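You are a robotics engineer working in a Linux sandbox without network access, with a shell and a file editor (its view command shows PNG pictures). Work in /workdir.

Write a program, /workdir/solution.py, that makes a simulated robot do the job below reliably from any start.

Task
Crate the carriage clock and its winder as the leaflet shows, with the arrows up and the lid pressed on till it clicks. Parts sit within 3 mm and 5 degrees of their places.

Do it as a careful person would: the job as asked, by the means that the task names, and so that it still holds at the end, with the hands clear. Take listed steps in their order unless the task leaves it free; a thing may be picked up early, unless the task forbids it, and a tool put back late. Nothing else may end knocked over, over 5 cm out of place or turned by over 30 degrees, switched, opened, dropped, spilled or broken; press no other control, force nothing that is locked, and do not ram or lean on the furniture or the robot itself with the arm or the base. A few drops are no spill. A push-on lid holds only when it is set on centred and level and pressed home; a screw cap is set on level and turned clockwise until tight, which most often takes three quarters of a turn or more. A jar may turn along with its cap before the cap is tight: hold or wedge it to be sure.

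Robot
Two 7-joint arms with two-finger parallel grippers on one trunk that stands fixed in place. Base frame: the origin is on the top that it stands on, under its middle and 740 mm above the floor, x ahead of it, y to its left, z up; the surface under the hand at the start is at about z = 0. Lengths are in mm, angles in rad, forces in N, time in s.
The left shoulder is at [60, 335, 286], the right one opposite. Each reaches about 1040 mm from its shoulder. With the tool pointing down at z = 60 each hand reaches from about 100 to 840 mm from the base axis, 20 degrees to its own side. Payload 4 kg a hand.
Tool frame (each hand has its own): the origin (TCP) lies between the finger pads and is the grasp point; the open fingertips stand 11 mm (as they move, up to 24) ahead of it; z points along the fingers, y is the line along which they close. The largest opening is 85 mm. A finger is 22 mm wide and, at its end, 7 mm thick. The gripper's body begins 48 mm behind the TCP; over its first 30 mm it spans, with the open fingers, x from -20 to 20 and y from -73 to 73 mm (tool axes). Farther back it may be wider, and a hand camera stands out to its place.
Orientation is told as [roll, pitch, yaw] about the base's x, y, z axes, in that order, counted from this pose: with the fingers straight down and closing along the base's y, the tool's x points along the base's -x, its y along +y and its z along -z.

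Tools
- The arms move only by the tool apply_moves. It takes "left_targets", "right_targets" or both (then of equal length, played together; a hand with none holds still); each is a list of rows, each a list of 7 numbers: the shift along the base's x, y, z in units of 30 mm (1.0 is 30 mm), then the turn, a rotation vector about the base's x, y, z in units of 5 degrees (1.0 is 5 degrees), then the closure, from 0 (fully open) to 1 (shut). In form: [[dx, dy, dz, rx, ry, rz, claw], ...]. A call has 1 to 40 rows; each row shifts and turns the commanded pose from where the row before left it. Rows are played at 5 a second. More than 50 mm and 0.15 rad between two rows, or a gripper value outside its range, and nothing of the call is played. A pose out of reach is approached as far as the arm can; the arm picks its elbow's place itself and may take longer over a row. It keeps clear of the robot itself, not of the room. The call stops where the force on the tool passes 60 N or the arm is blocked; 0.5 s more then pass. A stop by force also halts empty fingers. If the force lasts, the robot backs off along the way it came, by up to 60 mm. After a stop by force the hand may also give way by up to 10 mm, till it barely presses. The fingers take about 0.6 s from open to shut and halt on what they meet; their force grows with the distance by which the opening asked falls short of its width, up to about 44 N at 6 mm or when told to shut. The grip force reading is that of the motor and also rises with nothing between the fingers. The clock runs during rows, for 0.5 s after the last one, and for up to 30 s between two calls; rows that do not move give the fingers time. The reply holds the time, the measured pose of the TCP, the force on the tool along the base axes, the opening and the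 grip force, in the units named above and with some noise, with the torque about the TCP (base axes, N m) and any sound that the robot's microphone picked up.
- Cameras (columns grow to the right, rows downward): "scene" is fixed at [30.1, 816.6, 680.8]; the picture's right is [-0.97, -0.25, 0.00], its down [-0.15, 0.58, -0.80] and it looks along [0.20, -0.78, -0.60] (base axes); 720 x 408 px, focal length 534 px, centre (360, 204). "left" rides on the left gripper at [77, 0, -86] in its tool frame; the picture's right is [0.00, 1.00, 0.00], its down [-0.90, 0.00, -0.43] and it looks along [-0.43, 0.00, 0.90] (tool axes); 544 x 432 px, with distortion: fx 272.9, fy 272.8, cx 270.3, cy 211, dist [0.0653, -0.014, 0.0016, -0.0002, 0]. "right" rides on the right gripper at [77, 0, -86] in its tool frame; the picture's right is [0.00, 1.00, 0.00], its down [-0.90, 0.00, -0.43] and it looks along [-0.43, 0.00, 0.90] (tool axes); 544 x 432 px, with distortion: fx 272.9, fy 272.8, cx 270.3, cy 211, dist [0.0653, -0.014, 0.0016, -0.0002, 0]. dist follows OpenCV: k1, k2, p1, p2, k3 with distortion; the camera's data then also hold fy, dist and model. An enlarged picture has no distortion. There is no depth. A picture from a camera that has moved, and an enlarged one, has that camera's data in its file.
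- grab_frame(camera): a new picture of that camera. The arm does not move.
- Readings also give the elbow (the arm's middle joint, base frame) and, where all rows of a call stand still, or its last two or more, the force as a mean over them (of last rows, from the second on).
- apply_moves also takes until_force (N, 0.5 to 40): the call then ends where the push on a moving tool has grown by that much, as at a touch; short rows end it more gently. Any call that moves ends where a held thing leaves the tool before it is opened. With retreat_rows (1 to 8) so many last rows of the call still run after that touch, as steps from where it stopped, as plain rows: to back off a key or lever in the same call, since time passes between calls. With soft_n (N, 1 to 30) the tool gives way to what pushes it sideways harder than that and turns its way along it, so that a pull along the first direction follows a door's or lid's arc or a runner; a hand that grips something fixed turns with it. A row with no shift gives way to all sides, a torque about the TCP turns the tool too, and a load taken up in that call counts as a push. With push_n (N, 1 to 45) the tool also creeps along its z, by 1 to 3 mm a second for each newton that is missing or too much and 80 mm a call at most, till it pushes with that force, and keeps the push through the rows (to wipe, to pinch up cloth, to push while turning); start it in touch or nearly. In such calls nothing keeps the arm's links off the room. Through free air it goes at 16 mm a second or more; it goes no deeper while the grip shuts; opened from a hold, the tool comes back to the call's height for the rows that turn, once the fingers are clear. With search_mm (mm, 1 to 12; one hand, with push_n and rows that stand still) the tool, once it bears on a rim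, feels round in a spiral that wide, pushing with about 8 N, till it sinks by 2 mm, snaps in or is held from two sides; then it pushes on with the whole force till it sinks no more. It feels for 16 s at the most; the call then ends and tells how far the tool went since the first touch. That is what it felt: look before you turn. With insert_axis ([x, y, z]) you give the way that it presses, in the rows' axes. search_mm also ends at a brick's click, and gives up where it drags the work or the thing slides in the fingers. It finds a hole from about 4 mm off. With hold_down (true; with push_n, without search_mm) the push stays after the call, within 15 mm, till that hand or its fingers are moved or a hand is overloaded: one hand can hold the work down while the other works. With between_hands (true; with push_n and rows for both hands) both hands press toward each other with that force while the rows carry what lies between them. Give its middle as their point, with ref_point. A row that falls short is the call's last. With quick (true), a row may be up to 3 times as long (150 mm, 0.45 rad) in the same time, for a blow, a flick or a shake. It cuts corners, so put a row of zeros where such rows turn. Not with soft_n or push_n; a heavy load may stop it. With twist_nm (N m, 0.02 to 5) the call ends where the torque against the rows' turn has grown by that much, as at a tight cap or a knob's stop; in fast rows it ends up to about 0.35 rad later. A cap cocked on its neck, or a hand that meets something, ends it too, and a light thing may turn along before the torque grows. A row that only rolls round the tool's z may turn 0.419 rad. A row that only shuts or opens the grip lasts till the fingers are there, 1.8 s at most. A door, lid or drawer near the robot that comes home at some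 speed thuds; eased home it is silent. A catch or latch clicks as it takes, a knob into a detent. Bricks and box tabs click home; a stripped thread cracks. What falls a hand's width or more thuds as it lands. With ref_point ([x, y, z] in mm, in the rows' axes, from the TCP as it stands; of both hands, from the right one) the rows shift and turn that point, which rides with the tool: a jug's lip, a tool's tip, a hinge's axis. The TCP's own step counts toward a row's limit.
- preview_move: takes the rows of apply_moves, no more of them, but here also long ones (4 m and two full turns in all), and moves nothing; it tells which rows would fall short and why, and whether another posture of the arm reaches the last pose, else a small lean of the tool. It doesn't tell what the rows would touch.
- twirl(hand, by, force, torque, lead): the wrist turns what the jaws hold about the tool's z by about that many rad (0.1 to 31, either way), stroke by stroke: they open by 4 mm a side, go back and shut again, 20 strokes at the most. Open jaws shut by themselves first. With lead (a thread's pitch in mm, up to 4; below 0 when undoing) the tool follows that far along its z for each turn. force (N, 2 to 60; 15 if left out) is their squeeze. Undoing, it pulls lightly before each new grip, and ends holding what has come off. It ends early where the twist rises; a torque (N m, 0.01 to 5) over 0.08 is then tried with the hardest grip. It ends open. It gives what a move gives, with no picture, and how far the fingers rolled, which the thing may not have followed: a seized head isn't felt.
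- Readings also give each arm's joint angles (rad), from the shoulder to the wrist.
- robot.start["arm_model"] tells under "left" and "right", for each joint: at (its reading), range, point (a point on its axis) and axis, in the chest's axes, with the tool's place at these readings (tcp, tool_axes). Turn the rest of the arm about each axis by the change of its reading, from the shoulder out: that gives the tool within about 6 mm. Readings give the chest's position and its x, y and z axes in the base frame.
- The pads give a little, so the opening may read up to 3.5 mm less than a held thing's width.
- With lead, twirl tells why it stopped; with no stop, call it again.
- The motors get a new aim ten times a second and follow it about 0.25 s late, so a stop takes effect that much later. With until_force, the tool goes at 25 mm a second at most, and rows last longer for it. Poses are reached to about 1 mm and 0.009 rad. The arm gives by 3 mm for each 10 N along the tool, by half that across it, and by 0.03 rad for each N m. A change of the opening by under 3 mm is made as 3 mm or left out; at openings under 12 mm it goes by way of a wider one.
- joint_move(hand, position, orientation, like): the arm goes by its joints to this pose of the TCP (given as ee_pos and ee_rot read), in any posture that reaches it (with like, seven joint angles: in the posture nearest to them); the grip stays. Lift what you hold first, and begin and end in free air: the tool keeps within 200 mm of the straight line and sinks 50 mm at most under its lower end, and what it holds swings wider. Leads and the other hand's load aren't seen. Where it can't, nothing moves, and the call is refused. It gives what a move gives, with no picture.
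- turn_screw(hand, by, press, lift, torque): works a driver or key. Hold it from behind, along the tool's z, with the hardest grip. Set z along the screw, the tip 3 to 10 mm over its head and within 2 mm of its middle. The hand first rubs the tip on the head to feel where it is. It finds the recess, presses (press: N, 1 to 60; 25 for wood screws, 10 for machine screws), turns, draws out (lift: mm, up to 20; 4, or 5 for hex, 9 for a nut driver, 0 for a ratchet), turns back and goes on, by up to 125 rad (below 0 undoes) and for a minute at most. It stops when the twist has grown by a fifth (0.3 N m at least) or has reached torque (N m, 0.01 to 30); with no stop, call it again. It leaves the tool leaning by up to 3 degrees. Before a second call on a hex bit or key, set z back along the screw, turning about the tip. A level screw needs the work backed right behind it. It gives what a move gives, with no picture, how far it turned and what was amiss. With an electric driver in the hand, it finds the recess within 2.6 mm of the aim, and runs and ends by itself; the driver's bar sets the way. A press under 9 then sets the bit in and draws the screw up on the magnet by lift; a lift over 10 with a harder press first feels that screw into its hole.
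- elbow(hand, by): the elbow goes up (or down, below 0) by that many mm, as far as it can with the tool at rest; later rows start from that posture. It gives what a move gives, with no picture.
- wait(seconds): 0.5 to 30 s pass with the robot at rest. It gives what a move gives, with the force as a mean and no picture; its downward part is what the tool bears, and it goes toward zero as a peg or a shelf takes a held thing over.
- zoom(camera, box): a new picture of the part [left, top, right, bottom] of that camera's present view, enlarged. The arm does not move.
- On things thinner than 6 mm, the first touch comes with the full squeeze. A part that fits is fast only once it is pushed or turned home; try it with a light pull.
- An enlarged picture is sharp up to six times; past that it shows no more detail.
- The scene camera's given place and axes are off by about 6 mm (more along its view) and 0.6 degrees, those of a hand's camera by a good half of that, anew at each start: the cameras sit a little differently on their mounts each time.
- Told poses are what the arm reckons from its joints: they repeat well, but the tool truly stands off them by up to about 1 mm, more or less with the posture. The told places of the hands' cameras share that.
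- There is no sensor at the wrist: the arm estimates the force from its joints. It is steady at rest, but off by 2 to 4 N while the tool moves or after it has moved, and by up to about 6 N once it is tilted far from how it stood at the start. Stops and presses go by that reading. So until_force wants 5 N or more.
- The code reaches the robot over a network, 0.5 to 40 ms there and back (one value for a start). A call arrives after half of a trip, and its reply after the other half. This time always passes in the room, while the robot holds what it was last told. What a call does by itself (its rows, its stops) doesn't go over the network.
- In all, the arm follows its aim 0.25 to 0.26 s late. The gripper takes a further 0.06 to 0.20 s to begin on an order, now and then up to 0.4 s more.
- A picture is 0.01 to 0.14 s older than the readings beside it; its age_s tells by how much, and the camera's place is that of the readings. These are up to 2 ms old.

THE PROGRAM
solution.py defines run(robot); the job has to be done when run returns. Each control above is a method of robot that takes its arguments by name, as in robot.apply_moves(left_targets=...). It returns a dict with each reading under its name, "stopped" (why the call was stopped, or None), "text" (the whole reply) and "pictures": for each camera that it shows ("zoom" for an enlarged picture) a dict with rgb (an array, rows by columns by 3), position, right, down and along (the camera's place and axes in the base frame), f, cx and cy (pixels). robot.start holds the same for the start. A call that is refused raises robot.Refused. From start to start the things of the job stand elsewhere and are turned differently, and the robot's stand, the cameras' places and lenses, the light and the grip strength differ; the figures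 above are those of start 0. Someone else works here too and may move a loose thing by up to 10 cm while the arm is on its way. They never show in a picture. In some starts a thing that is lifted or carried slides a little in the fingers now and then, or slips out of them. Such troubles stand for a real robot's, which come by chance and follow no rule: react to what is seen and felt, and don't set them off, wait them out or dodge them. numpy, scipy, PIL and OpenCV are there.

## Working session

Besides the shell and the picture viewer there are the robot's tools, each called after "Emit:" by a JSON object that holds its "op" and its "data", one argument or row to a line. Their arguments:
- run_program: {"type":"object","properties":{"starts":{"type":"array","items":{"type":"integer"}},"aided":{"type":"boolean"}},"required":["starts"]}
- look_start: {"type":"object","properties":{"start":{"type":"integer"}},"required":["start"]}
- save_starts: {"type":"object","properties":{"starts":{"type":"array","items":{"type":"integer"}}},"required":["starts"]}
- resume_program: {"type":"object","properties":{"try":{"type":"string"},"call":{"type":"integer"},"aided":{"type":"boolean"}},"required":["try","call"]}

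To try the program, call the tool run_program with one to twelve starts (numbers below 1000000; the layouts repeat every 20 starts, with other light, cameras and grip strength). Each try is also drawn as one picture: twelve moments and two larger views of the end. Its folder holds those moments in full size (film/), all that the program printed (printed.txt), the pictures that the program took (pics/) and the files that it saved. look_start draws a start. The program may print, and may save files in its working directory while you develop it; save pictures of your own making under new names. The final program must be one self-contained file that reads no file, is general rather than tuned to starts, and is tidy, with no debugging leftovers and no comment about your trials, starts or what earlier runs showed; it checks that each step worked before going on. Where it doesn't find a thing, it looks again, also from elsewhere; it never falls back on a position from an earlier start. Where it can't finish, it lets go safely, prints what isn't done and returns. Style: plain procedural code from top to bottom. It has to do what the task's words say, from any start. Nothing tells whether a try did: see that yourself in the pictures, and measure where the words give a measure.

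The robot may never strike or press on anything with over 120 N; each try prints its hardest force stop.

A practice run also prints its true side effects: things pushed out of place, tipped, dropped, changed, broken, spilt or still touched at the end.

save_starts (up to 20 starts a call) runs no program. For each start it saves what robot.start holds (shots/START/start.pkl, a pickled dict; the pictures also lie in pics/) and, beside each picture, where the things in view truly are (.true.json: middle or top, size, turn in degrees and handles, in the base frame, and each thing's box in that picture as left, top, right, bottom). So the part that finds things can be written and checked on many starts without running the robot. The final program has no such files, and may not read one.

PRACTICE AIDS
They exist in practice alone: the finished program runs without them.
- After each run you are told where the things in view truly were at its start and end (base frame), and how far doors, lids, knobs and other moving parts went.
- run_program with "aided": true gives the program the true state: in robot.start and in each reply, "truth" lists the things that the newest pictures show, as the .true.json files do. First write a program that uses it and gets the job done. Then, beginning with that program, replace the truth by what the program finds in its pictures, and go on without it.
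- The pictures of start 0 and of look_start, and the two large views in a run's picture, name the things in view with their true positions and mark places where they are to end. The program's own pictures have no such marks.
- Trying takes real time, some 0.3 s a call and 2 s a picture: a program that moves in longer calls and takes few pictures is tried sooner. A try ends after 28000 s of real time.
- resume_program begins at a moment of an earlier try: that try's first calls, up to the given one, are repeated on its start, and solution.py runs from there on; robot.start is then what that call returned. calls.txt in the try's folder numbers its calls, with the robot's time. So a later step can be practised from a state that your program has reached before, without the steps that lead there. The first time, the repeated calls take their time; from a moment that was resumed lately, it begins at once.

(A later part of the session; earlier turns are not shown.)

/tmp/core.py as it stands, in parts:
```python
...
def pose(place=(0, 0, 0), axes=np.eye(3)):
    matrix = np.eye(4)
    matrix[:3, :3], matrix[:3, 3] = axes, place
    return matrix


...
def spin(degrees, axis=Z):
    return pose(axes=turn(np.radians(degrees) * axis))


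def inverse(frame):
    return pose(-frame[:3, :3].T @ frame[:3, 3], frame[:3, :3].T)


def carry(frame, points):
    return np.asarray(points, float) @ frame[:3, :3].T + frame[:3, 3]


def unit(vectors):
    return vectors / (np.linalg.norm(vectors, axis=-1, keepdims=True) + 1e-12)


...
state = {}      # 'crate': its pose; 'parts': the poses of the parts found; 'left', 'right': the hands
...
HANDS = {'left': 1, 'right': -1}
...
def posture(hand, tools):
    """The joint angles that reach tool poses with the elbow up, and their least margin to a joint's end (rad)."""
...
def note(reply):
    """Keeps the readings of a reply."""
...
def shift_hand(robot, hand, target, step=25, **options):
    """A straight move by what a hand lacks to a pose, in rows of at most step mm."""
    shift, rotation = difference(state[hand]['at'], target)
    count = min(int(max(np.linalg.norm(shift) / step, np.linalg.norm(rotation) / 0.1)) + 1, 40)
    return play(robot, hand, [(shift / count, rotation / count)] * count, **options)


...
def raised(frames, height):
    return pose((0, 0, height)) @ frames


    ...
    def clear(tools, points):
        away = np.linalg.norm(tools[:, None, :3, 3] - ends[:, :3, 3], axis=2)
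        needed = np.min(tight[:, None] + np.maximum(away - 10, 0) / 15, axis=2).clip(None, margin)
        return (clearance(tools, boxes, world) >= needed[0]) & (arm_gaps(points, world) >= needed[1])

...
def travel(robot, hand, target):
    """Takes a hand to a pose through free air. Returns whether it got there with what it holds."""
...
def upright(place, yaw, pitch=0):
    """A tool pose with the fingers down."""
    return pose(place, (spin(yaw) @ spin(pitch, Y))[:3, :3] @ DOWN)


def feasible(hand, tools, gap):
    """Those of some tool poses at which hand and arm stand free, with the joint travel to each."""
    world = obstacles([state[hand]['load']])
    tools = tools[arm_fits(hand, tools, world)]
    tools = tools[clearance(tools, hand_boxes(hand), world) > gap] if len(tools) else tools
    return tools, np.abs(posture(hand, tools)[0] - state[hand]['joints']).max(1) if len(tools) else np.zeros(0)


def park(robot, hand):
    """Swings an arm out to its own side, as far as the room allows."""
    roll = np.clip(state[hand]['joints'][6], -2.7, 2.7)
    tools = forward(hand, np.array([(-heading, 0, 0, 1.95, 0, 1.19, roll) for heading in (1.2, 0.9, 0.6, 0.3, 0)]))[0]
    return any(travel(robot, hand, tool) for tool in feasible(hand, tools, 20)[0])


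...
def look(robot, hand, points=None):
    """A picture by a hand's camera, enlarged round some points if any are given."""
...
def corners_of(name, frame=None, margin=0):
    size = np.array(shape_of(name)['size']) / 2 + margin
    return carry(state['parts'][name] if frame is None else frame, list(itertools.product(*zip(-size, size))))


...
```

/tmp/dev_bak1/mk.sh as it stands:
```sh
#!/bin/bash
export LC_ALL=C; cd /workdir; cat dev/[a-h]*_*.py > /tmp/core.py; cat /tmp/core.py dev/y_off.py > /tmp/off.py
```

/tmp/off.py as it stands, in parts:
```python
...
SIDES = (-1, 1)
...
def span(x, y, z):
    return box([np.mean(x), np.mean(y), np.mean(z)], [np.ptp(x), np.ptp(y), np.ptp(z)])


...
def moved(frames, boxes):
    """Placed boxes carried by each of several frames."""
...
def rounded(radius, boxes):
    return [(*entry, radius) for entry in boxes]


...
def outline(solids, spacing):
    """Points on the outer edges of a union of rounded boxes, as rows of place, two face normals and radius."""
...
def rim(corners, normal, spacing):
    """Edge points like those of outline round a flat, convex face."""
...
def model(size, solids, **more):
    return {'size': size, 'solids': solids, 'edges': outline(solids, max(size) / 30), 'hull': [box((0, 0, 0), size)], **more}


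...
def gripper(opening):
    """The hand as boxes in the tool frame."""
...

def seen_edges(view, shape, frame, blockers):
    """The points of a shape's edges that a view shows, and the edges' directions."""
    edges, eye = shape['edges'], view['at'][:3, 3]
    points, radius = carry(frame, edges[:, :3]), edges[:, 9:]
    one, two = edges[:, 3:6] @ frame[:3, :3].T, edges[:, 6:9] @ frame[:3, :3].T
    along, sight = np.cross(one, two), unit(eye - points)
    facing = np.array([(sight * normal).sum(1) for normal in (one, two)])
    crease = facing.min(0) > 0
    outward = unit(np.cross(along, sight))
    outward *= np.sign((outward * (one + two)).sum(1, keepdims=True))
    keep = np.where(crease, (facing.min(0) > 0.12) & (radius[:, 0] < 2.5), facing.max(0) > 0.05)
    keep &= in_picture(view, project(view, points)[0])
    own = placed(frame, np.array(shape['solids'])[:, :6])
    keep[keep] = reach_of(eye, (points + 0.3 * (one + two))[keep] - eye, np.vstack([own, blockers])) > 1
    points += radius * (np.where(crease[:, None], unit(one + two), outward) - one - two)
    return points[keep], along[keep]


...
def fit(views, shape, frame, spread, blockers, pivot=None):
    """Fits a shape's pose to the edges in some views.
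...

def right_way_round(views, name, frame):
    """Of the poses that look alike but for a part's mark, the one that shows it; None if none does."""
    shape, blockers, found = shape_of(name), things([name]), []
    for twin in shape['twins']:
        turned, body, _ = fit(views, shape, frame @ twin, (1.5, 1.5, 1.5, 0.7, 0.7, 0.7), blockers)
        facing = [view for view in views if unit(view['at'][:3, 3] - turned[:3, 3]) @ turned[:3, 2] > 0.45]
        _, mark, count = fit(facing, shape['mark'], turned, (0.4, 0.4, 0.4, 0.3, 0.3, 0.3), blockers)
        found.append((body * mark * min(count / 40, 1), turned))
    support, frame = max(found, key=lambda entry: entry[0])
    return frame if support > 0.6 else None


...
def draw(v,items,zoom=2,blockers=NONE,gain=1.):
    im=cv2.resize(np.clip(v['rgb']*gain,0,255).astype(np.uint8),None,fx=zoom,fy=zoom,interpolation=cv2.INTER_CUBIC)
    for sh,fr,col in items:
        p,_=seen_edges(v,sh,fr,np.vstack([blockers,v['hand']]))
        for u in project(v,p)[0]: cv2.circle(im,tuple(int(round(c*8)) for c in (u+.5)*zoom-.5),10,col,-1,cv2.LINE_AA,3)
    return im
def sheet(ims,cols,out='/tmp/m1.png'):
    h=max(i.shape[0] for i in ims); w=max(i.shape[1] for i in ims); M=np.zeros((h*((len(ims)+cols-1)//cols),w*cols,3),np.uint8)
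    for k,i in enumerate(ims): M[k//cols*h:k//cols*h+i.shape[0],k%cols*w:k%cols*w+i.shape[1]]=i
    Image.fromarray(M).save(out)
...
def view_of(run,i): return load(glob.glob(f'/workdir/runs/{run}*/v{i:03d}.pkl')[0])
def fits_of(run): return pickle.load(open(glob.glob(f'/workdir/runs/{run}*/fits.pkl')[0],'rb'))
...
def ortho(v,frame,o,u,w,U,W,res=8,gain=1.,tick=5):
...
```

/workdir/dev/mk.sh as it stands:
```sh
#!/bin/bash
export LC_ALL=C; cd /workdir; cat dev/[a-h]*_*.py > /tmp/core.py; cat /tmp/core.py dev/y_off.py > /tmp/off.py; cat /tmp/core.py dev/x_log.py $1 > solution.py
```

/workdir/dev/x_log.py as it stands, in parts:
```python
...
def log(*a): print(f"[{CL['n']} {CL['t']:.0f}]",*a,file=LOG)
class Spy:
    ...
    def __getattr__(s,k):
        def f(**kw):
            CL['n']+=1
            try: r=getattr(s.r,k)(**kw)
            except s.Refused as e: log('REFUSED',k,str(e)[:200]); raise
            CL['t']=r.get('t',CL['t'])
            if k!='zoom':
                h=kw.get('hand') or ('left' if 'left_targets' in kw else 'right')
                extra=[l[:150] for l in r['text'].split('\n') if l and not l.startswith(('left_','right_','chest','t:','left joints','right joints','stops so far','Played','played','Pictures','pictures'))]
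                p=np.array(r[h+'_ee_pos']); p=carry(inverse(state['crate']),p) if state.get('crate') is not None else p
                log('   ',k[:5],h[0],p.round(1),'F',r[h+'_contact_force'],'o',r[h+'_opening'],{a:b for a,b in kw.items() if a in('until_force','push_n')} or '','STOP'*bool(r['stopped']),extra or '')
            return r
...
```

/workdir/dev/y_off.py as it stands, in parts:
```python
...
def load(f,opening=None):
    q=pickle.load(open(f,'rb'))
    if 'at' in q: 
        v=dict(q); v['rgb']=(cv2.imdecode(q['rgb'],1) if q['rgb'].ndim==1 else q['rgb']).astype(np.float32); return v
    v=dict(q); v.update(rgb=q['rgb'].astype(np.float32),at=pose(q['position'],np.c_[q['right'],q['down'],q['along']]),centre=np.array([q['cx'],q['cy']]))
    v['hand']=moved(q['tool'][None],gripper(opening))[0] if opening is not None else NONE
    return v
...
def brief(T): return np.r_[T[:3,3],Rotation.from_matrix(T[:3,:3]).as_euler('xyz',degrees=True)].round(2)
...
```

View /tmp/m1.png

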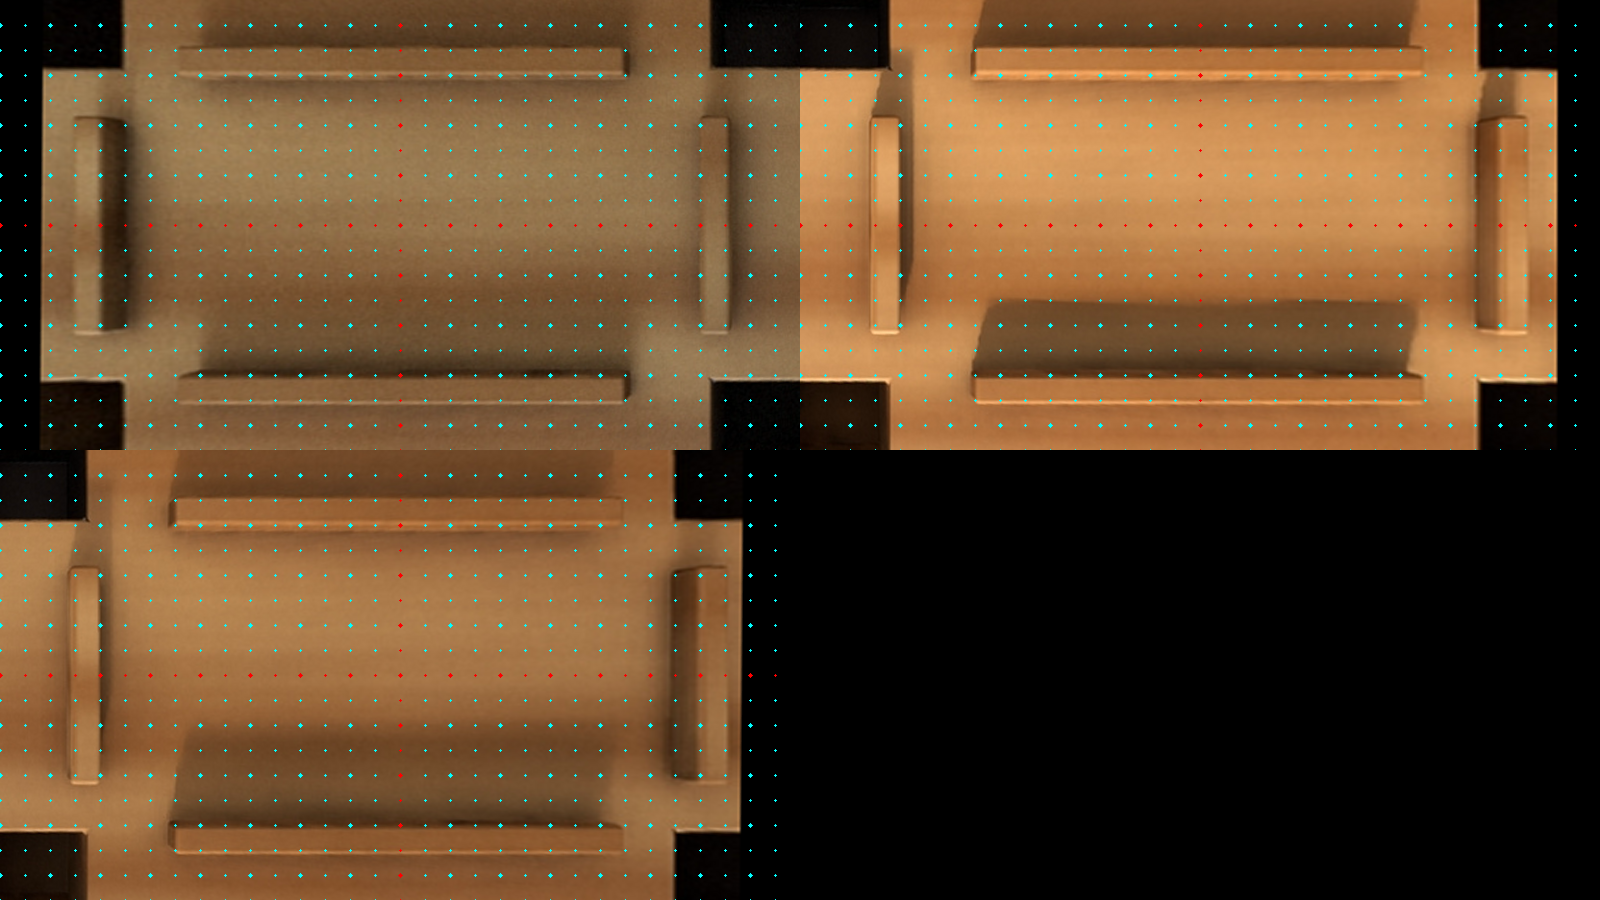

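```bash
cd /workdir; cat > dev/x_res.py <<'E'

def resume_state(robot,run,vid):
    import glob
    q=pickle.load(open(glob.glob(f'/workdir/runs/{run}*/v{vid:03d}.pkl')[0],'rb'))
    state.clear(); state.update(q['state'])
    for h in HANDS:
        p=robot.grab_frame(camera=h)['pictures'][h]
        state[h]['lens']=dict(rgb=p['rgb'],f=p['f'],centre=np.array([p['cx'],p['cy']]))
    note(robot.start)
E
cat > /tmp/e1.py <<'E'
def _run(robot):
    resume_state(robot,'018_start40',45)
    L=state['left']
    shift_hand(robot,'left',raised(L['at'],110))
    for k,yaw in enumerate((0,90,180,270)):
        T=pose((270,60,270))@spin(-35,X)@upright((0,0,0),yaw)
        log('go',travel(robot,'left',T))
        pts=corners_of('clock',margin=8); mid=pts.mean(0)
        for j,(ry,pitch) in enumerate(((90,45),(270,-45),(60,20),(120,20),(90,25))):
            tool=upright((0,0,0),ry,pitch); cam=tool@state['right']['mount']
            tool[:3,3]=mid-210*cam[:3,:3]@unit(np.array([0,-0.35,1]))-cam[:3,3]
            if len(feasible('right',tool[None],10)[0]) and travel(robot,'right',tool):
                v=look(robot,'right',pts); log('view',v['id'],k,j,carry(inverse(state['parts']['clock']),v['at'][:3,3]))
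        park(robot,'right')
E
cat dev/x_res.py /tmp/e1.py > /tmp/e.py; bash dev/mk.sh /tmp/e.py
```

```text
(no output)
```

Emit:
{"op": "resume_program", "data": {
  "try": "018_start40",
  "call": 183,
  "aided": true
}}

```text
start 40: the program crashed; ended at 265 s after 1 calls; force stops 0; side effects: crate clock is still touched; picture: runs/019_start40/film.png
truly, at the start (base frame, mm): foam bed middle [290.0, 240.0, 29.0], turned -90.0 degrees; carriage clock middle [430.0, 413.0, 50.0], turned 91.0 degrees; clock winder middle [200.0, 375.0, 43.0], turned -90.0 degrees; foam cap middle [152.0, 8.0, 26.0], turned 36.0 degrees; corner post middle [385.0, 200.0, 78.0], turned -90.0 degrees; corner post middle [385.0, 265.0, 78.0], turned -90.0 degrees; corner post middle [385.0, 330.0, 78.0], turned -90.0 degrees; corner post middle [385.0, 395.0, 78.0], turned -90.0 degrees; long panel middle [400.0, -180.0, 61.0], turned -90.0 degrees; short panel middle [400.0, -325.0, 61.0], turned -90.0 degrees; long panel middle [345.0, -180.0, 61.0], turned -90.0 degrees; short panel middle [345.0, -325.0, 61.0], turned -90.0 degrees; crate lid middle [225.0, -333.0, 31.0], turned -139.0 degrees; crate leaflet middle [561.0, 32.0, 133.0], turned -92.0 degrees; crate base middle [285.0, 30.0, 37.0], turned -90.0 degrees; crate job board middle [285.0, 30.0, 15.0], turned -90.0 degrees
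truly, at the end (base frame, mm): foam bed middle [285.0, 31.0, 69.0], turned -90.0 degrees; carriage clock middle [282.0, 30.0, 142.0], turned -90.0 degrees; clock winder middle [286.0, -15.0, 89.0], turned 90.0 degrees; foam cap middle [152.0, 8.0, 26.0], turned 36.0 degrees; corner post middle [385.0, 200.0, 78.0], turned -90.0 degrees; corner post middle [385.0, 265.0, 78.0], turned -90.0 degrees; corner post middle [385.0, 330.0, 78.0], turned -90.0 degrees; corner post middle [385.0, 395.0, 78.0], turned -90.0 degrees; long panel middle [400.0, -180.0, 61.0], turned -90.0 degrees; short panel middle [400.0, -325.0, 61.0], turned -90.0 degrees; long panel middle [345.0, -180.0, 61.0], turned -90.0 degrees; short panel middle [345.0, -325.0, 61.0], turned -90.0 degrees; crate lid middle [225.0, -333.0, 31.0], turned -139.0 degrees; crate base middle [285.0, 30.0, 37.0], turned -90.0 degrees; crate job board middle [285.0, 30.0, 15.0], turned -90.0 degrees; orange t-shirt middle [271.0, -571.0, 32.0], its own corners (two of the hem, then the upper outer ends) [[186.0, -585.0, 2.0], [263.0, -567.0, 1.0], [319.0, -669.0, 1.0], [214.0, -497.0, 1.0]], the middle of its top edge [361.0, -599.0, 2.0], 20% lying open
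 t 0
Traceback (most recent call last):
  File "solution.py", line 1257, in run
    try: _run(Spy(robot))
         ~~~~^^^^^^^^^^^^
  File "solution.py", line 1270, in _run
    resume_state(robot,'018_start40',45)
    ~~~~~~~~~~~~^^^^^^^^^^^^^^^^^^^^^^^^
  File "solution.py", line 1266, in resume_state
    p=robot.grab_frame(camera=h)['pictures'][h]
      ~~~~~~~~~~~~~~~~^^^^^^^^^^
  File "solution.py", line 1221, in f
    p=np.array(r[h+'_ee_pos']); p=carry(inverse(state['crate']),p) if state.get('crate') is not None else p
               ~^^^^^^^^^^^^^
KeyError: 'right_ee_pos'
```

```bash
cd /workdir; sed -i "s/if k!='zoom':/if k not in('zoom','grab_frame'):/" dev/x_log.py; bash dev/mk.sh /tmp/e.py
```

```text
(no output)
```

Emit:
{"op": "resume_program", "data": {
  "try": "018_start40",
  "call": 183,
  "aided": true
}}

```text
start 40: the program ran to its end; ended at 297 s after 11 calls; force stops 0; side effects: crate clock is still touched; picture: runs/020_start40/film.png
truly, at the start (base frame, mm): foam bed middle [290.0, 240.0, 29.0], turned -90.0 degrees; carriage clock middle [430.0, 413.0, 50.0], turned 91.0 degrees; clock winder middle [200.0, 375.0, 43.0], turned -90.0 degrees; foam cap middle [152.0, 8.0, 26.0], turned 36.0 degrees; corner post middle [385.0, 200.0, 78.0], turned -90.0 degrees; corner post middle [385.0, 265.0, 78.0], turned -90.0 degrees; corner post middle [385.0, 330.0, 78.0], turned -90.0 degrees; corner post middle [385.0, 395.0, 78.0], turned -90.0 degrees; long panel middle [400.0, -180.0, 61.0], turned -90.0 degrees; short panel middle [400.0, -325.0, 61.0], turned -90.0 degrees; long panel middle [345.0, -180.0, 61.0], turned -90.0 degrees; short panel middle [345.0, -325.0, 61.0], turned -90.0 degrees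; crate lid middle [225.0, -333.0, 31.0], turned -139.0 degrees; crate leaflet middle [561.0, 32.0, 133.0], turned -92.0 degrees; crate base middle [285.0, 30.0, 37.0], turned -90.0 degrees; crate job board middle [285.0, 30.0, 15.0], turned -90.0 degrees
truly, at the end (base frame, mm): foam bed middle [285.0, 31.0, 69.0], turned -90.0 degrees; carriage clock middle [271.0, 45.0, 244.0], turned 180.0 degrees; clock winder middle [286.0, -15.0, 89.0], turned 90.0 degrees; foam cap middle [152.0, 8.0, 26.0], turned 36.0 degrees; corner post middle [385.0, 200.0, 78.0], turned -90.0 degrees; corner post middle [385.0, 265.0, 78.0], turned -90.0 degrees; corner post middle [385.0, 330.0, 78.0], turned -90.0 degrees; corner post middle [385.0, 395.0, 78.0], turned -90.0 degrees; long panel middle [400.0, -180.0, 61.0], turned -90.0 degrees; short panel middle [400.0, -325.0, 61.0], turned -90.0 degrees; long panel middle [345.0, -180.0, 61.0], turned -90.0 degrees; short panel middle [345.0, -325.0, 61.0], turned -90.0 degrees; crate lid middle [225.0, -333.0, 31.0], turned -139.0 degrees; crate base middle [285.0, 30.0, 37.0], turned -90.0 degrees; crate job board middle [285.0, 30.0, 15.0], turned -90.0 degrees; orange t-shirt middle [271.0, -571.0, 32.0], its own corners (two of the hem, then the upper outer ends) [[186.0, -585.0, 2.0], [263.0, -567.0, 1.0], [319.0, -669.0, 1.0], [214.0, -497.0, 1.0]], the middle of its top edge [361.0, -599.0, 2.0], 20% lying open
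 t 297
```

```bash
cd /workdir; dev/lg 020 . 50
```

```text
[3 267] travel FAILED 
[3 267] go False
[3 267] travel FAILED 1.3s
[4 271] go True
[7 279] REFUSED joint_move it found no way there; nothing moved
[7 279] travel FAILED 
[10 290] go True
[10 290] travel FAILED 1.3s
[11 297] go True
[11 297] travel FAILED 1.3s
```

```bash
cd /workdir; cat > /tmp/e1.py <<'E'
def _run(robot):
    resume_state(robot,'018_start40',45)
    L=state['left']
    shift_hand(robot,'left',raised(L['at'],60))
    shift_hand(robot,'left',pose((250,90,210))@spin(-80,X)@pose(axes=L['at'][:3,:3]))
    mid=state['parts']['clock'][:3,3]
    def T(ry,pitch):
        tool=upright((0,0,0),ry,pitch); cam=tool@state['right']['mount']
        tool[:3,3]=mid-190*cam[:3,:3]@unit(np.array([0,-0.5,1]))-cam[:3,3]
        return tool
    for ry in (270,90):
        for pitch in (-20,0,20):
            log(ry,pitch,brief(T(ry,pitch)),posture('right',T(ry,pitch)[None]))
    ry=min((90,270),key=lambda r:T(r,0)[1,3])
    travel(robot,'right',pose((0,-120,0))@T(ry,0))
    for k,roll in enumerate((0,90,90,-270)):
        shift_hand(robot,'right',pose((0,-80,0))@T(ry,0))
        for _ in range(abs(roll)//90): shift_hand(robot,'left',L['at']@spin(np.sign(roll)*90*np.sign(-L['joints'][6] if k==1 else state.setdefault('sg',0))))if 0 else shift_hand(robot,'left',L['at']@spin(np.sign(roll)*90))
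        log('left joints',L['joints'])
        for pitch in (0,25):
            shift_hand(robot,'right',T(ry,pitch))
            v=look(robot,'right',corners_of('clock',margin=5)); log('view',v['id'],k,pitch,carry(inverse(state['parts']['clock']),v['at'][:3,3]))
E
cat dev/x_res.py /tmp/e1.py > /tmp/e.py; bash dev/mk.sh /tmp/e.py
```

```text
(no output)
```

Emit:
{"op": "resume_program", "data": {
  "try": "018_start40",
  "call": 183,
  "aided": true
}}

```text
start 40: the program ran to its end; ended at 310 s after 31 calls; force stops 0; side effects: crate clock is still touched; picture: runs/021_start40/film.png
truly, at the start (base frame, mm): foam bed middle [290.0, 240.0, 29.0], turned -90.0 degrees; carriage clock middle [430.0, 413.0, 50.0], turned 91.0 degrees; clock winder middle [200.0, 375.0, 43.0], turned -90.0 degrees; foam cap middle [152.0, 8.0, 26.0], turned 36.0 degrees; corner post middle [385.0, 200.0, 78.0], turned -90.0 degrees; corner post middle [385.0, 265.0, 78.0], turned -90.0 degrees; corner post middle [385.0, 330.0, 78.0], turned -90.0 degrees; corner post middle [385.0, 395.0, 78.0], turned -90.0 degrees; long panel middle [400.0, -180.0, 61.0], turned -90.0 degrees; short panel middle [400.0, -325.0, 61.0], turned -90.0 degrees; long panel middle [345.0, -180.0, 61.0], turned -90.0 degrees; short panel middle [345.0, -325.0, 61.0], turned -90.0 degrees; crate lid middle [225.0, -333.0, 31.0], turned -139.0 degrees; crate leaflet middle [561.0, 32.0, 133.0], turned -92.0 degrees; crate base middle [285.0, 30.0, 37.0], turned -90.0 degrees; crate job board middle [285.0, 30.0, 15.0], turned -90.0 degrees
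truly, at the end (base frame, mm): foam bed middle [285.0, 31.0, 69.0], turned -90.0 degrees; carriage clock middle [267.0, 47.0, 201.0], turned 55.0 degrees; clock winder middle [286.0, -15.0, 89.0], turned 90.0 degrees; foam cap middle [152.0, 8.0, 26.0], turned 36.0 degrees; corner post middle [385.0, 200.0, 78.0], turned -90.0 degrees; corner post middle [385.0, 265.0, 78.0], turned -90.0 degrees; corner post middle [385.0, 395.0, 78.0], turned -90.0 degrees; long panel middle [400.0, -180.0, 61.0], turned -90.0 degrees; short panel middle [400.0, -325.0, 61.0], turned -90.0 degrees; long panel middle [345.0, -180.0, 61.0], turned -90.0 degrees; short panel middle [345.0, -325.0, 61.0], turned -90.0 degrees; crate lid middle [225.0, -333.0, 31.0], turned -139.0 degrees; crate base middle [285.0, 30.0, 37.0], turned -90.0 degrees; crate job board middle [285.0, 30.0, 15.0], turned -90.0 degrees; crate leaflet middle [561.0, 32.0, 133.0], turned -92.0 degrees
 t 310
```

```bash
cd /workdir; dev/lg 021 . 50; dev/vs 021 4 1 3 5 7 2 4 6 8
```

```text
[4 271] apply l [-42.5 -21.3 217.9] F [-2.0, -0.5, -3.0] o 61.9 ['left hand out of reach, approached as far as the arm can: row 11 (row 11: joint 4, 7 at its end (1 is at the shoulder); shor
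[4 271] 270 -20 [265.39 6.53 320.97 180 20 90.] (array([[1.14, 0.44, 0 , 1.31, 0.15, 1.71, 0.43]]), array([0.33]))
[4 271] 270 0 [265.39 -32.5 300.24 180 0 90.] (array([[0.97, 0.15, 0 , 1.72, -0 , 1.27, 0.6]]), array([0.77]))
[4 271] 270 20 [265.39 -62.09 267.4 180 -20 90.] (array([[0.67, -0.04, -0 , 2.1 , -0.35, 0.89, 1.1]]), array([0.84]))
[4 271] 90 -20 [261.7 85.08 320.97 180 20 -90.] (array([[0.99, 0.16, 0 , 1.7 , -0.22, 1 , -2.47]]), array([0.58]))
[4 271] 90 0 [261.7 124.12 300.24 180 0 -90.] (array([[1.15, 0.46, 0 , 1.28, -0 , 1.4 , -2.72]]), array([0.33]))
[4 271] 90 20 [261.7 153.7 267.4 180 -20 -90.] (array([[1.24, 0.82, 0 , 0.79, 0.12, 1.86, -2.8]]), array([0.18]))
[7 277] left joints [-0.93 0.88 -1.51 2.53 -0.27 0.12 3.08]
[9 278] view 1 0 0 [158.71 0.2 105.54]
[11 280] view 2 0 25 [188.62 1.09 26.37]
[13 285] left joints [-0.89 1.16 -1.74 2.52 1.25 0.36 3.06]
[15 286] view 3 1 0 [0.91 158.54 102.]
[17 288] view 4 1 25 [-0.46 188.37 24.76]
[19 291] apply l [-42.5 -20.3 217.] F [-1.8, -0.5, -2.7] o 61.9 ['left hand out of reach, approached as far as the arm can: row 5 (row 5: joint 4, 7 at its end (1 is at the shoulder); short 
[19 291] left joints [-0.56 1.71 -2.3 2.53 1.43 1.2 3.05]
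[21 292] view 5 2 0 [-52.98 150.93 102.73]
[23 294] view 6 2 25 [-66.19 177.5 23.95]
[27 307] left joints [-0.86 1.24 -1.81 2.53 1.34 0.47 -1.4]
[29 308] view 7 3 0 [-150.57 -52.15 104.52]
[31 310] view 8 3 25 [-177.63 -66.79 28.26]
```

View /tmp/m1.png

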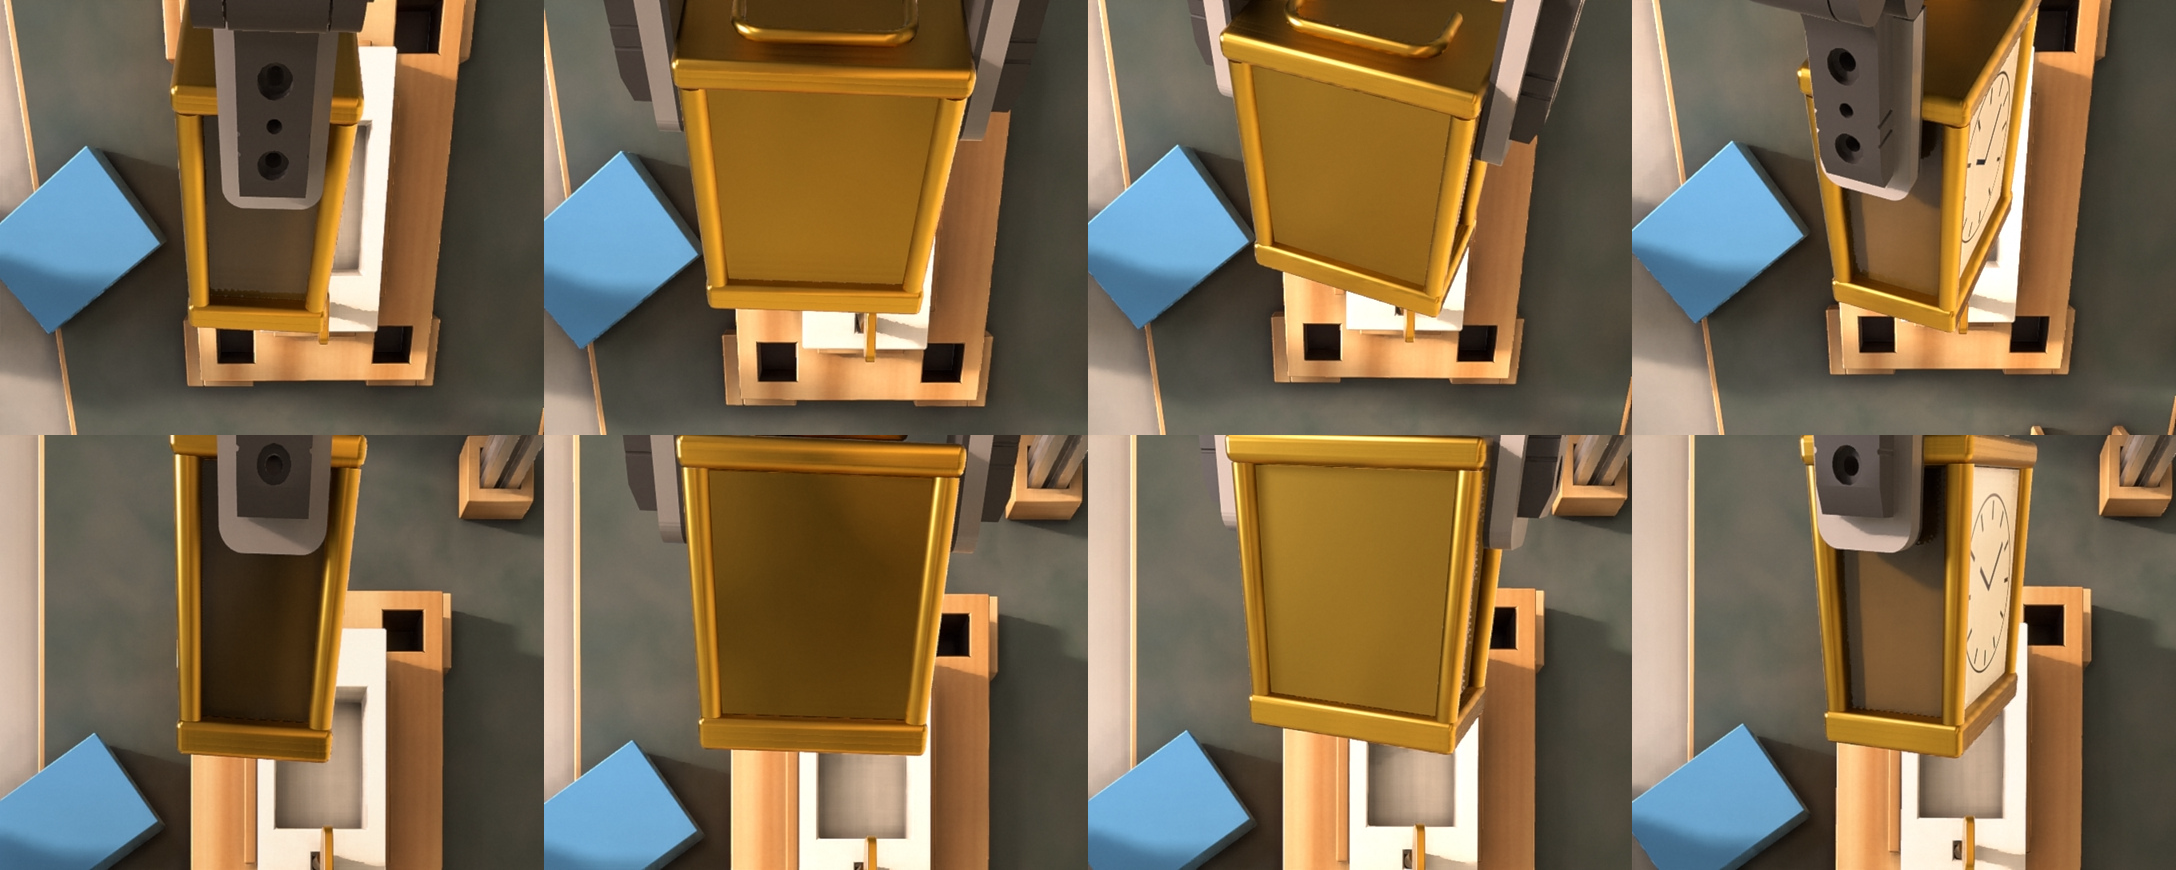

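```bash
cd /workdir; cat > /tmp/s1.py <<'E'
exec(open('/tmp/off.py').read())
def clock(hp=7,t0=27,t1=33,r=1.5,px=27.5,py=16.5,rp=3,cx=28.5,cy=17.5):
    return model((62,40,72),rounded(r,[span((-31,31),(-20,20),(-36,-36+hp)),span((-31,31),(-20,20),(t0,t1))])
      +rounded(rp,[span((a*px-rp,a*px+rp),(b*py-rp,b*py+rp),(-36+hp-rp,t0+rp)) for a in SIDES for b in SIDES])+rounded(0,[span((-cx,cx),(-cy,cy),(-33,30))]))
sh=clock(); ims=[]
for ids,face in (((1,2),'x'),((3,4),'y')):
    vs=[view_of('021',i) for i in ids]; st=vs[0]['state']; fr=st['parts']['clock']@pose((0,-2.5,3))
    B=moved(st['left']['at'][None],gripper(62))[0]
    fr,s,n=fit(vs,sh,fr,(2,2,2,2,2,2),B); print(s,n,brief(inverse(st['left']['at'])@fr))
    for v in vs:
        ims.append(ortho(v,fr,(31,0,0) if face=='x' else (0,20,0),Y if face=='x' else X,Z,(-35,35),(-40,40),7))
    ims+=[draw(v,[(sh,fr,(255,0,255))],1,B) for v in vs]
sheet(ims,4)
E
python /tmp/s1.py
```

```text
0.8311629 172 [  2.08   0.07  30.17 177.51   0.32 -90.05]
0.9204152 289 [  3.07   0.89  29.87 178.17   0.55 -89.95]
```

View /tmp/m1.png

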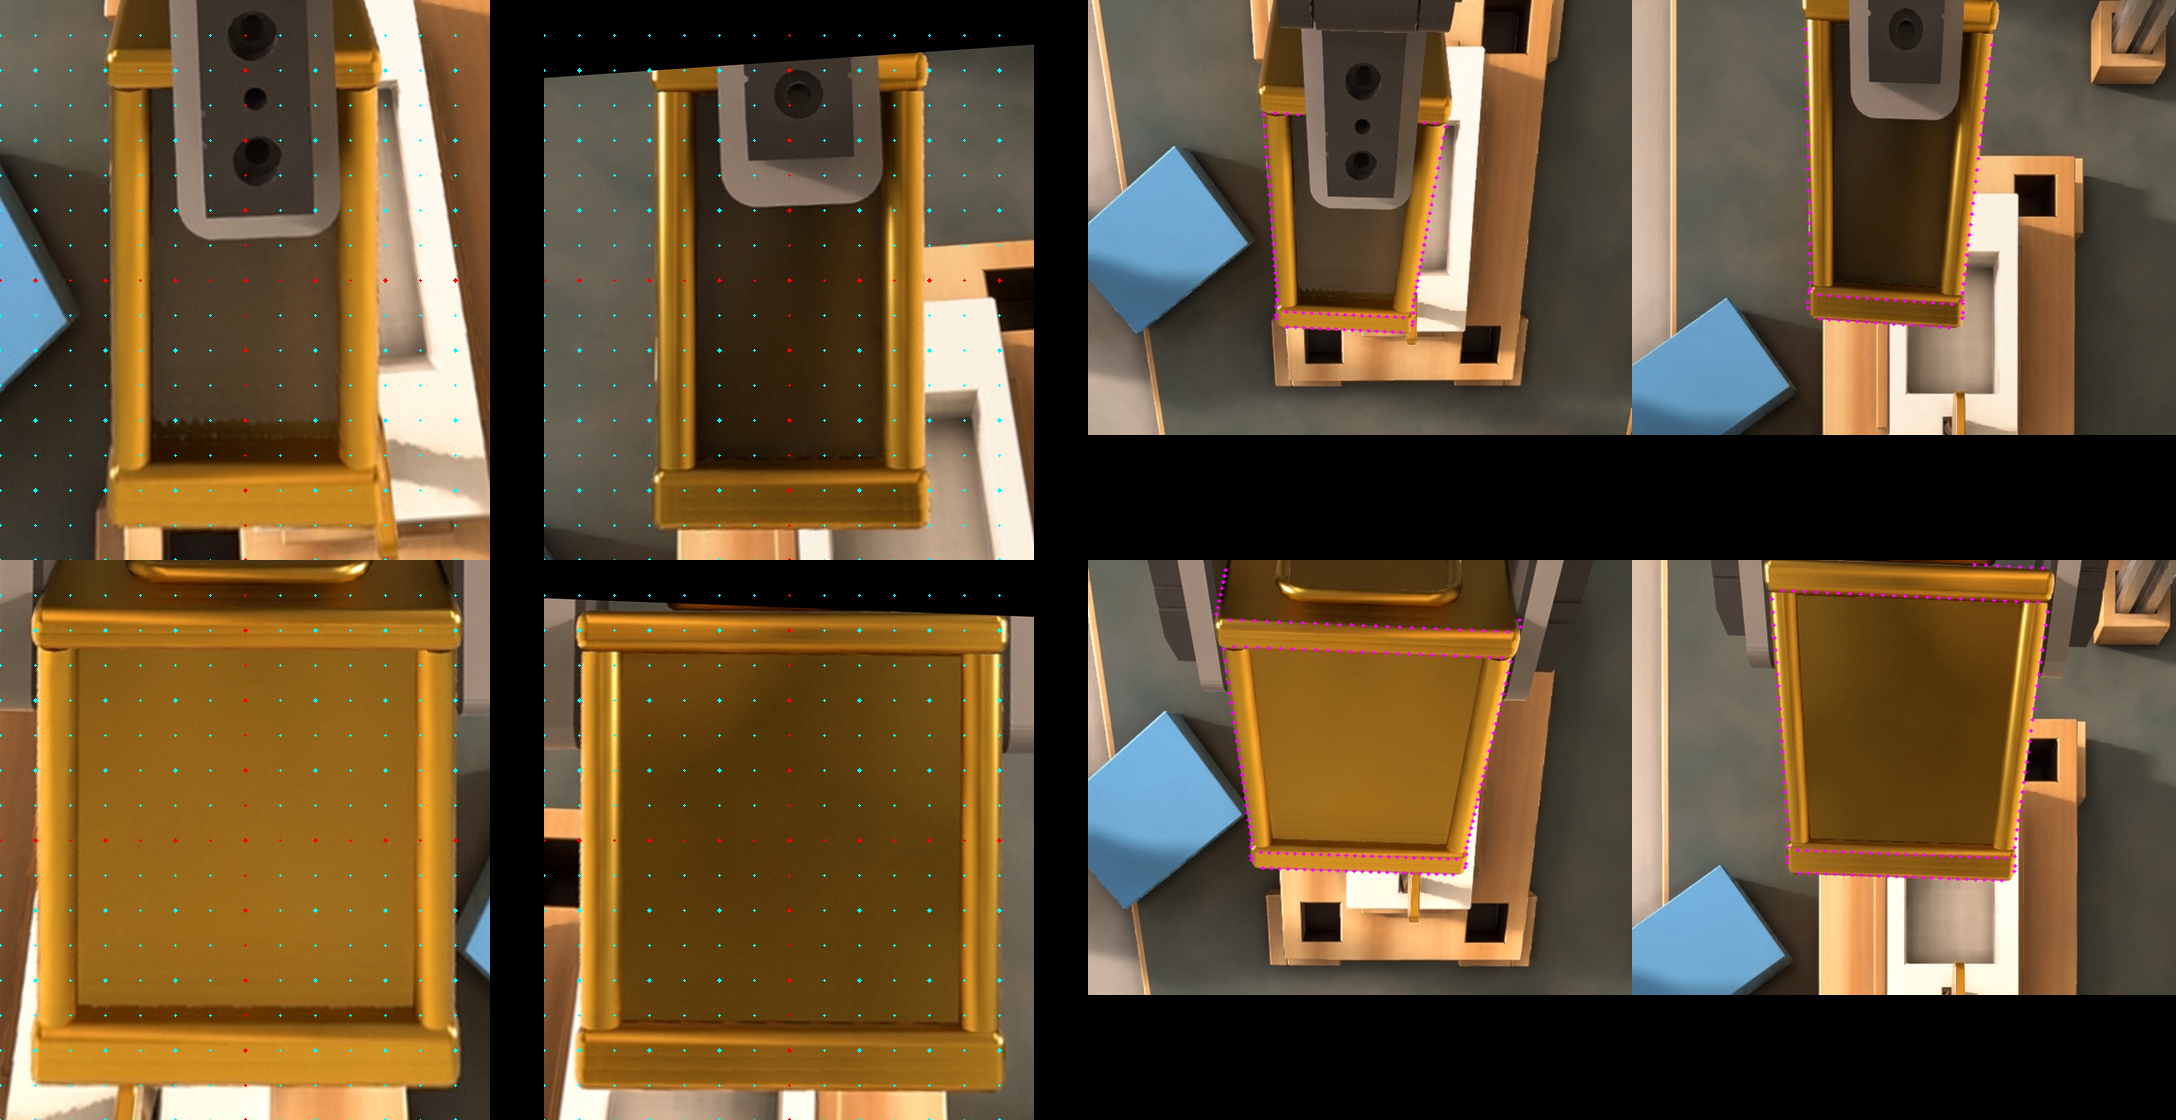

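```bash
cd /workdir; cat > /tmp/clk.py <<'E'
exec(open('/tmp/off.py').read())
P0=dict(hp=9,t0=27,t1=33,r=1.5,px=27.5,py=16.5,rp=3,cx=28.5,cy=17.5,wx=24.7,wy=13.7,hx=31,hy=20)
def clock(hp,t0,t1,r,px,py,rp,cx,cy,wx,wy,hx,hy):
    plates=rounded(r,[span((-hx,hx),(-hy,hy),(-36,-36+hp)),span((-hx,hx),(-hy,hy),(t0,t1))])
    core=rounded(0,[span((-cx,cx),(-cy,cy),(-33,30))])
    pillars=rounded(rp,[span((a*px-rp,a*px+rp),(b*py-rp,b*py+rp),(-36+hp-rp,t0+rp)) for a in SIDES for b in SIDES])
    e=outline(plates+pillars+core,2.4)
    lines=[[a*wx,b*cy,z,0,b,0,0,b,0,0] for a in SIDES for b in SIDES for z in np.arange(-24,25,2.4)]
    W=[rim([(x*wx,b*cy,z) for x,z in ((-1,-36+hp),(1,-36+hp),(1,t0),(-1,t0))],b*Y,2.4) for b in SIDES]+[rim([(b*cx,y*wy,z) for y,z in ((-1,-36+hp),(1,-36+hp),(1,t0),(-1,t0))],b*X,2.4) for b in SIDES]
    W=np.vstack(W); W[:,6:9]*=-1; W[:,9]=0
    return dict(size=(62,40,72),solids=plates+core,edges=np.vstack([e,W]))
def cases():
    C=[]
    for run,ks in (('018_start40',(34,35,36,38)),('018_start42',(32,33,34,36,63,64)),('018_start49',None)):
        F=fits_of(run)
        ks=ks or [k for k,f in enumerate(F) if f['who']=='refit' and f['shape']['size']==(62,40,72)][:4]
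        for k in ks: f=F[k]; C.append((run[-2:]+f'#{k}',[view_of(run,i) for i in f['views']],f['result'][0],f['blockers'],f['pivot']))
        for k,f in enumerate(F):
            if f['who']=='right_way_round' and f['shape']['size'][0]==40 and len(f['views'])==2 and f['result'][1]>.8: C.append((run[-2:]+f'#{k}',[view_of(run,i) for i in f['views']],f['result'][0],f['blockers'],None)); break
    for ids in ((1,2),(3,4),(5,6),(7,8)):
        vs=[view_of('021',i) for i in ids]; st=vs[0]['state']
        C.append((str(ids),vs,st['parts']['clock']@pose((0,-2.5,3))@spin(3,X),moved(st['left']['at'][None],gripper(62))[0],None))
    return C
E
cat > /tmp/s1.py <<'E'
exec(open('/tmp/clk.py').read())
C=cases(); sh=clock(**P0); out=[]; ims=[]
for tag,vs,fr,B,pv in C:
    best=max((fit(vs,sh,fr@pose((0,0,dz)),(2,2,2,2,2,2),B) for dz in (0,3,-3)),key=lambda r:r[1])
    st=vs[0]['state']; h=vs[0]['who']
    print(tag,round(best[1],2),best[2],brief(best[0]),brief(inverse(st[h]['at'])@best[0]) if st[h]['load'] else '')
    out.append(best[0]); ims.append(draw(vs[0],[(sh,best[0],(255,0,255))],1,B))
pickle.dump(out,open('/tmp/clkposes.pkl','wb'))
sheet([ims[k] for k in (0,3,4,5,8,10)],3)
E
python /tmp/s1.py
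```

```text
40#34 0.75 245 [428.11 412.65  48.22   1.49  -0.53  91.24] 
40#35 0.91 248 [428.56 412.7   93.29   0.28   0.29  91.45] [  0.91  -0.06  31.3  178.16   0.   -89.86]
40#36 0.89 248 [282.92  30.44 140.62  -2.79  -0.4  -90.34] [  1.15   0.03  31.3  178.01   0.23 -89.83]
40#38 0.9 248 [284.22  31.5  128.46  -2.65  -0.39 -90.27] [  1.25  -0.01  30.96 178.15   0.21 -89.89]
40#32 0.86 384 [429.61 413.02  49.19   0.6   -0.33  91.3 ] 
42#32 0.88 251 [482.5  381.91  48.03   0.28  -0.18 -99.67] 
42#33 0.84 253 [482.98 382.08  94.52   1.14  -0.29 -99.9 ] [  -0.14    0.01   31.12 -161.04    0.14   90.15]
42#34 0.92 253 [340.43  80.9  141.92   4.45   0.48 -89.91] [   0.26   -0.01   30.6  -160.94    0.11   89.88]
42#36 0.91 253 [337.31  79.55 128.44   2.38  -0.27 -91.93] [   0.01   -0.01   30.59 -161.29   -0.03   90.08]
42#63 0.94 133 [336.8   75.23 101.96  -0.05  -4.61 -90.44] 
42#64 0.87 181 [336.24  75.75 146.87   0.11  -4.99 -91.24] [  1.46  -0.17  31.92 179.17   2.71   0.52]
42#27 0.84 425 [ 484.01  381.66   50.3    -0.22    0.35 -100.71] 
49#25 0.85 244 [308.96 415.31  48.7    2.09  -0.88  89.77] 
49#26 0.8 249 [309.4  414.36  94.09   0.04   0.18  90.37] [  0.68   0.24  31.91 177.75  -0.36 -90.15]
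49#27 0.89 249 [283.77 129.97 140.71  -2.74   0.1  -90.03] [  0.85   0.16  31.7  177.95  -0.27 -90.09]
49#29 0.89 249 [285.12 131.34 128.8   -2.45  -0.29 -89.9 ] [  0.75   0.15  31.8  177.95  -0.28 -90.1 ]
49#18 0.86 396 [311.4  414.93  51.65  -0.09   0.13  90.24] 
(1, 2) 0.68 223 [260.59  47.61 201.5   -3.75 -55.91 -89.96] 
(3, 4) 0.84 449 [264.01  49.42 198.87  53.97  -0.86 177.98] 
(5, 6) 0.83 612 [265.38  49.34 198.38  52.67  16.26 166.47] 
(7, 8) 0.7 607 [266.45  47.63 200.4  -26.64  51.15  57.82] 
```

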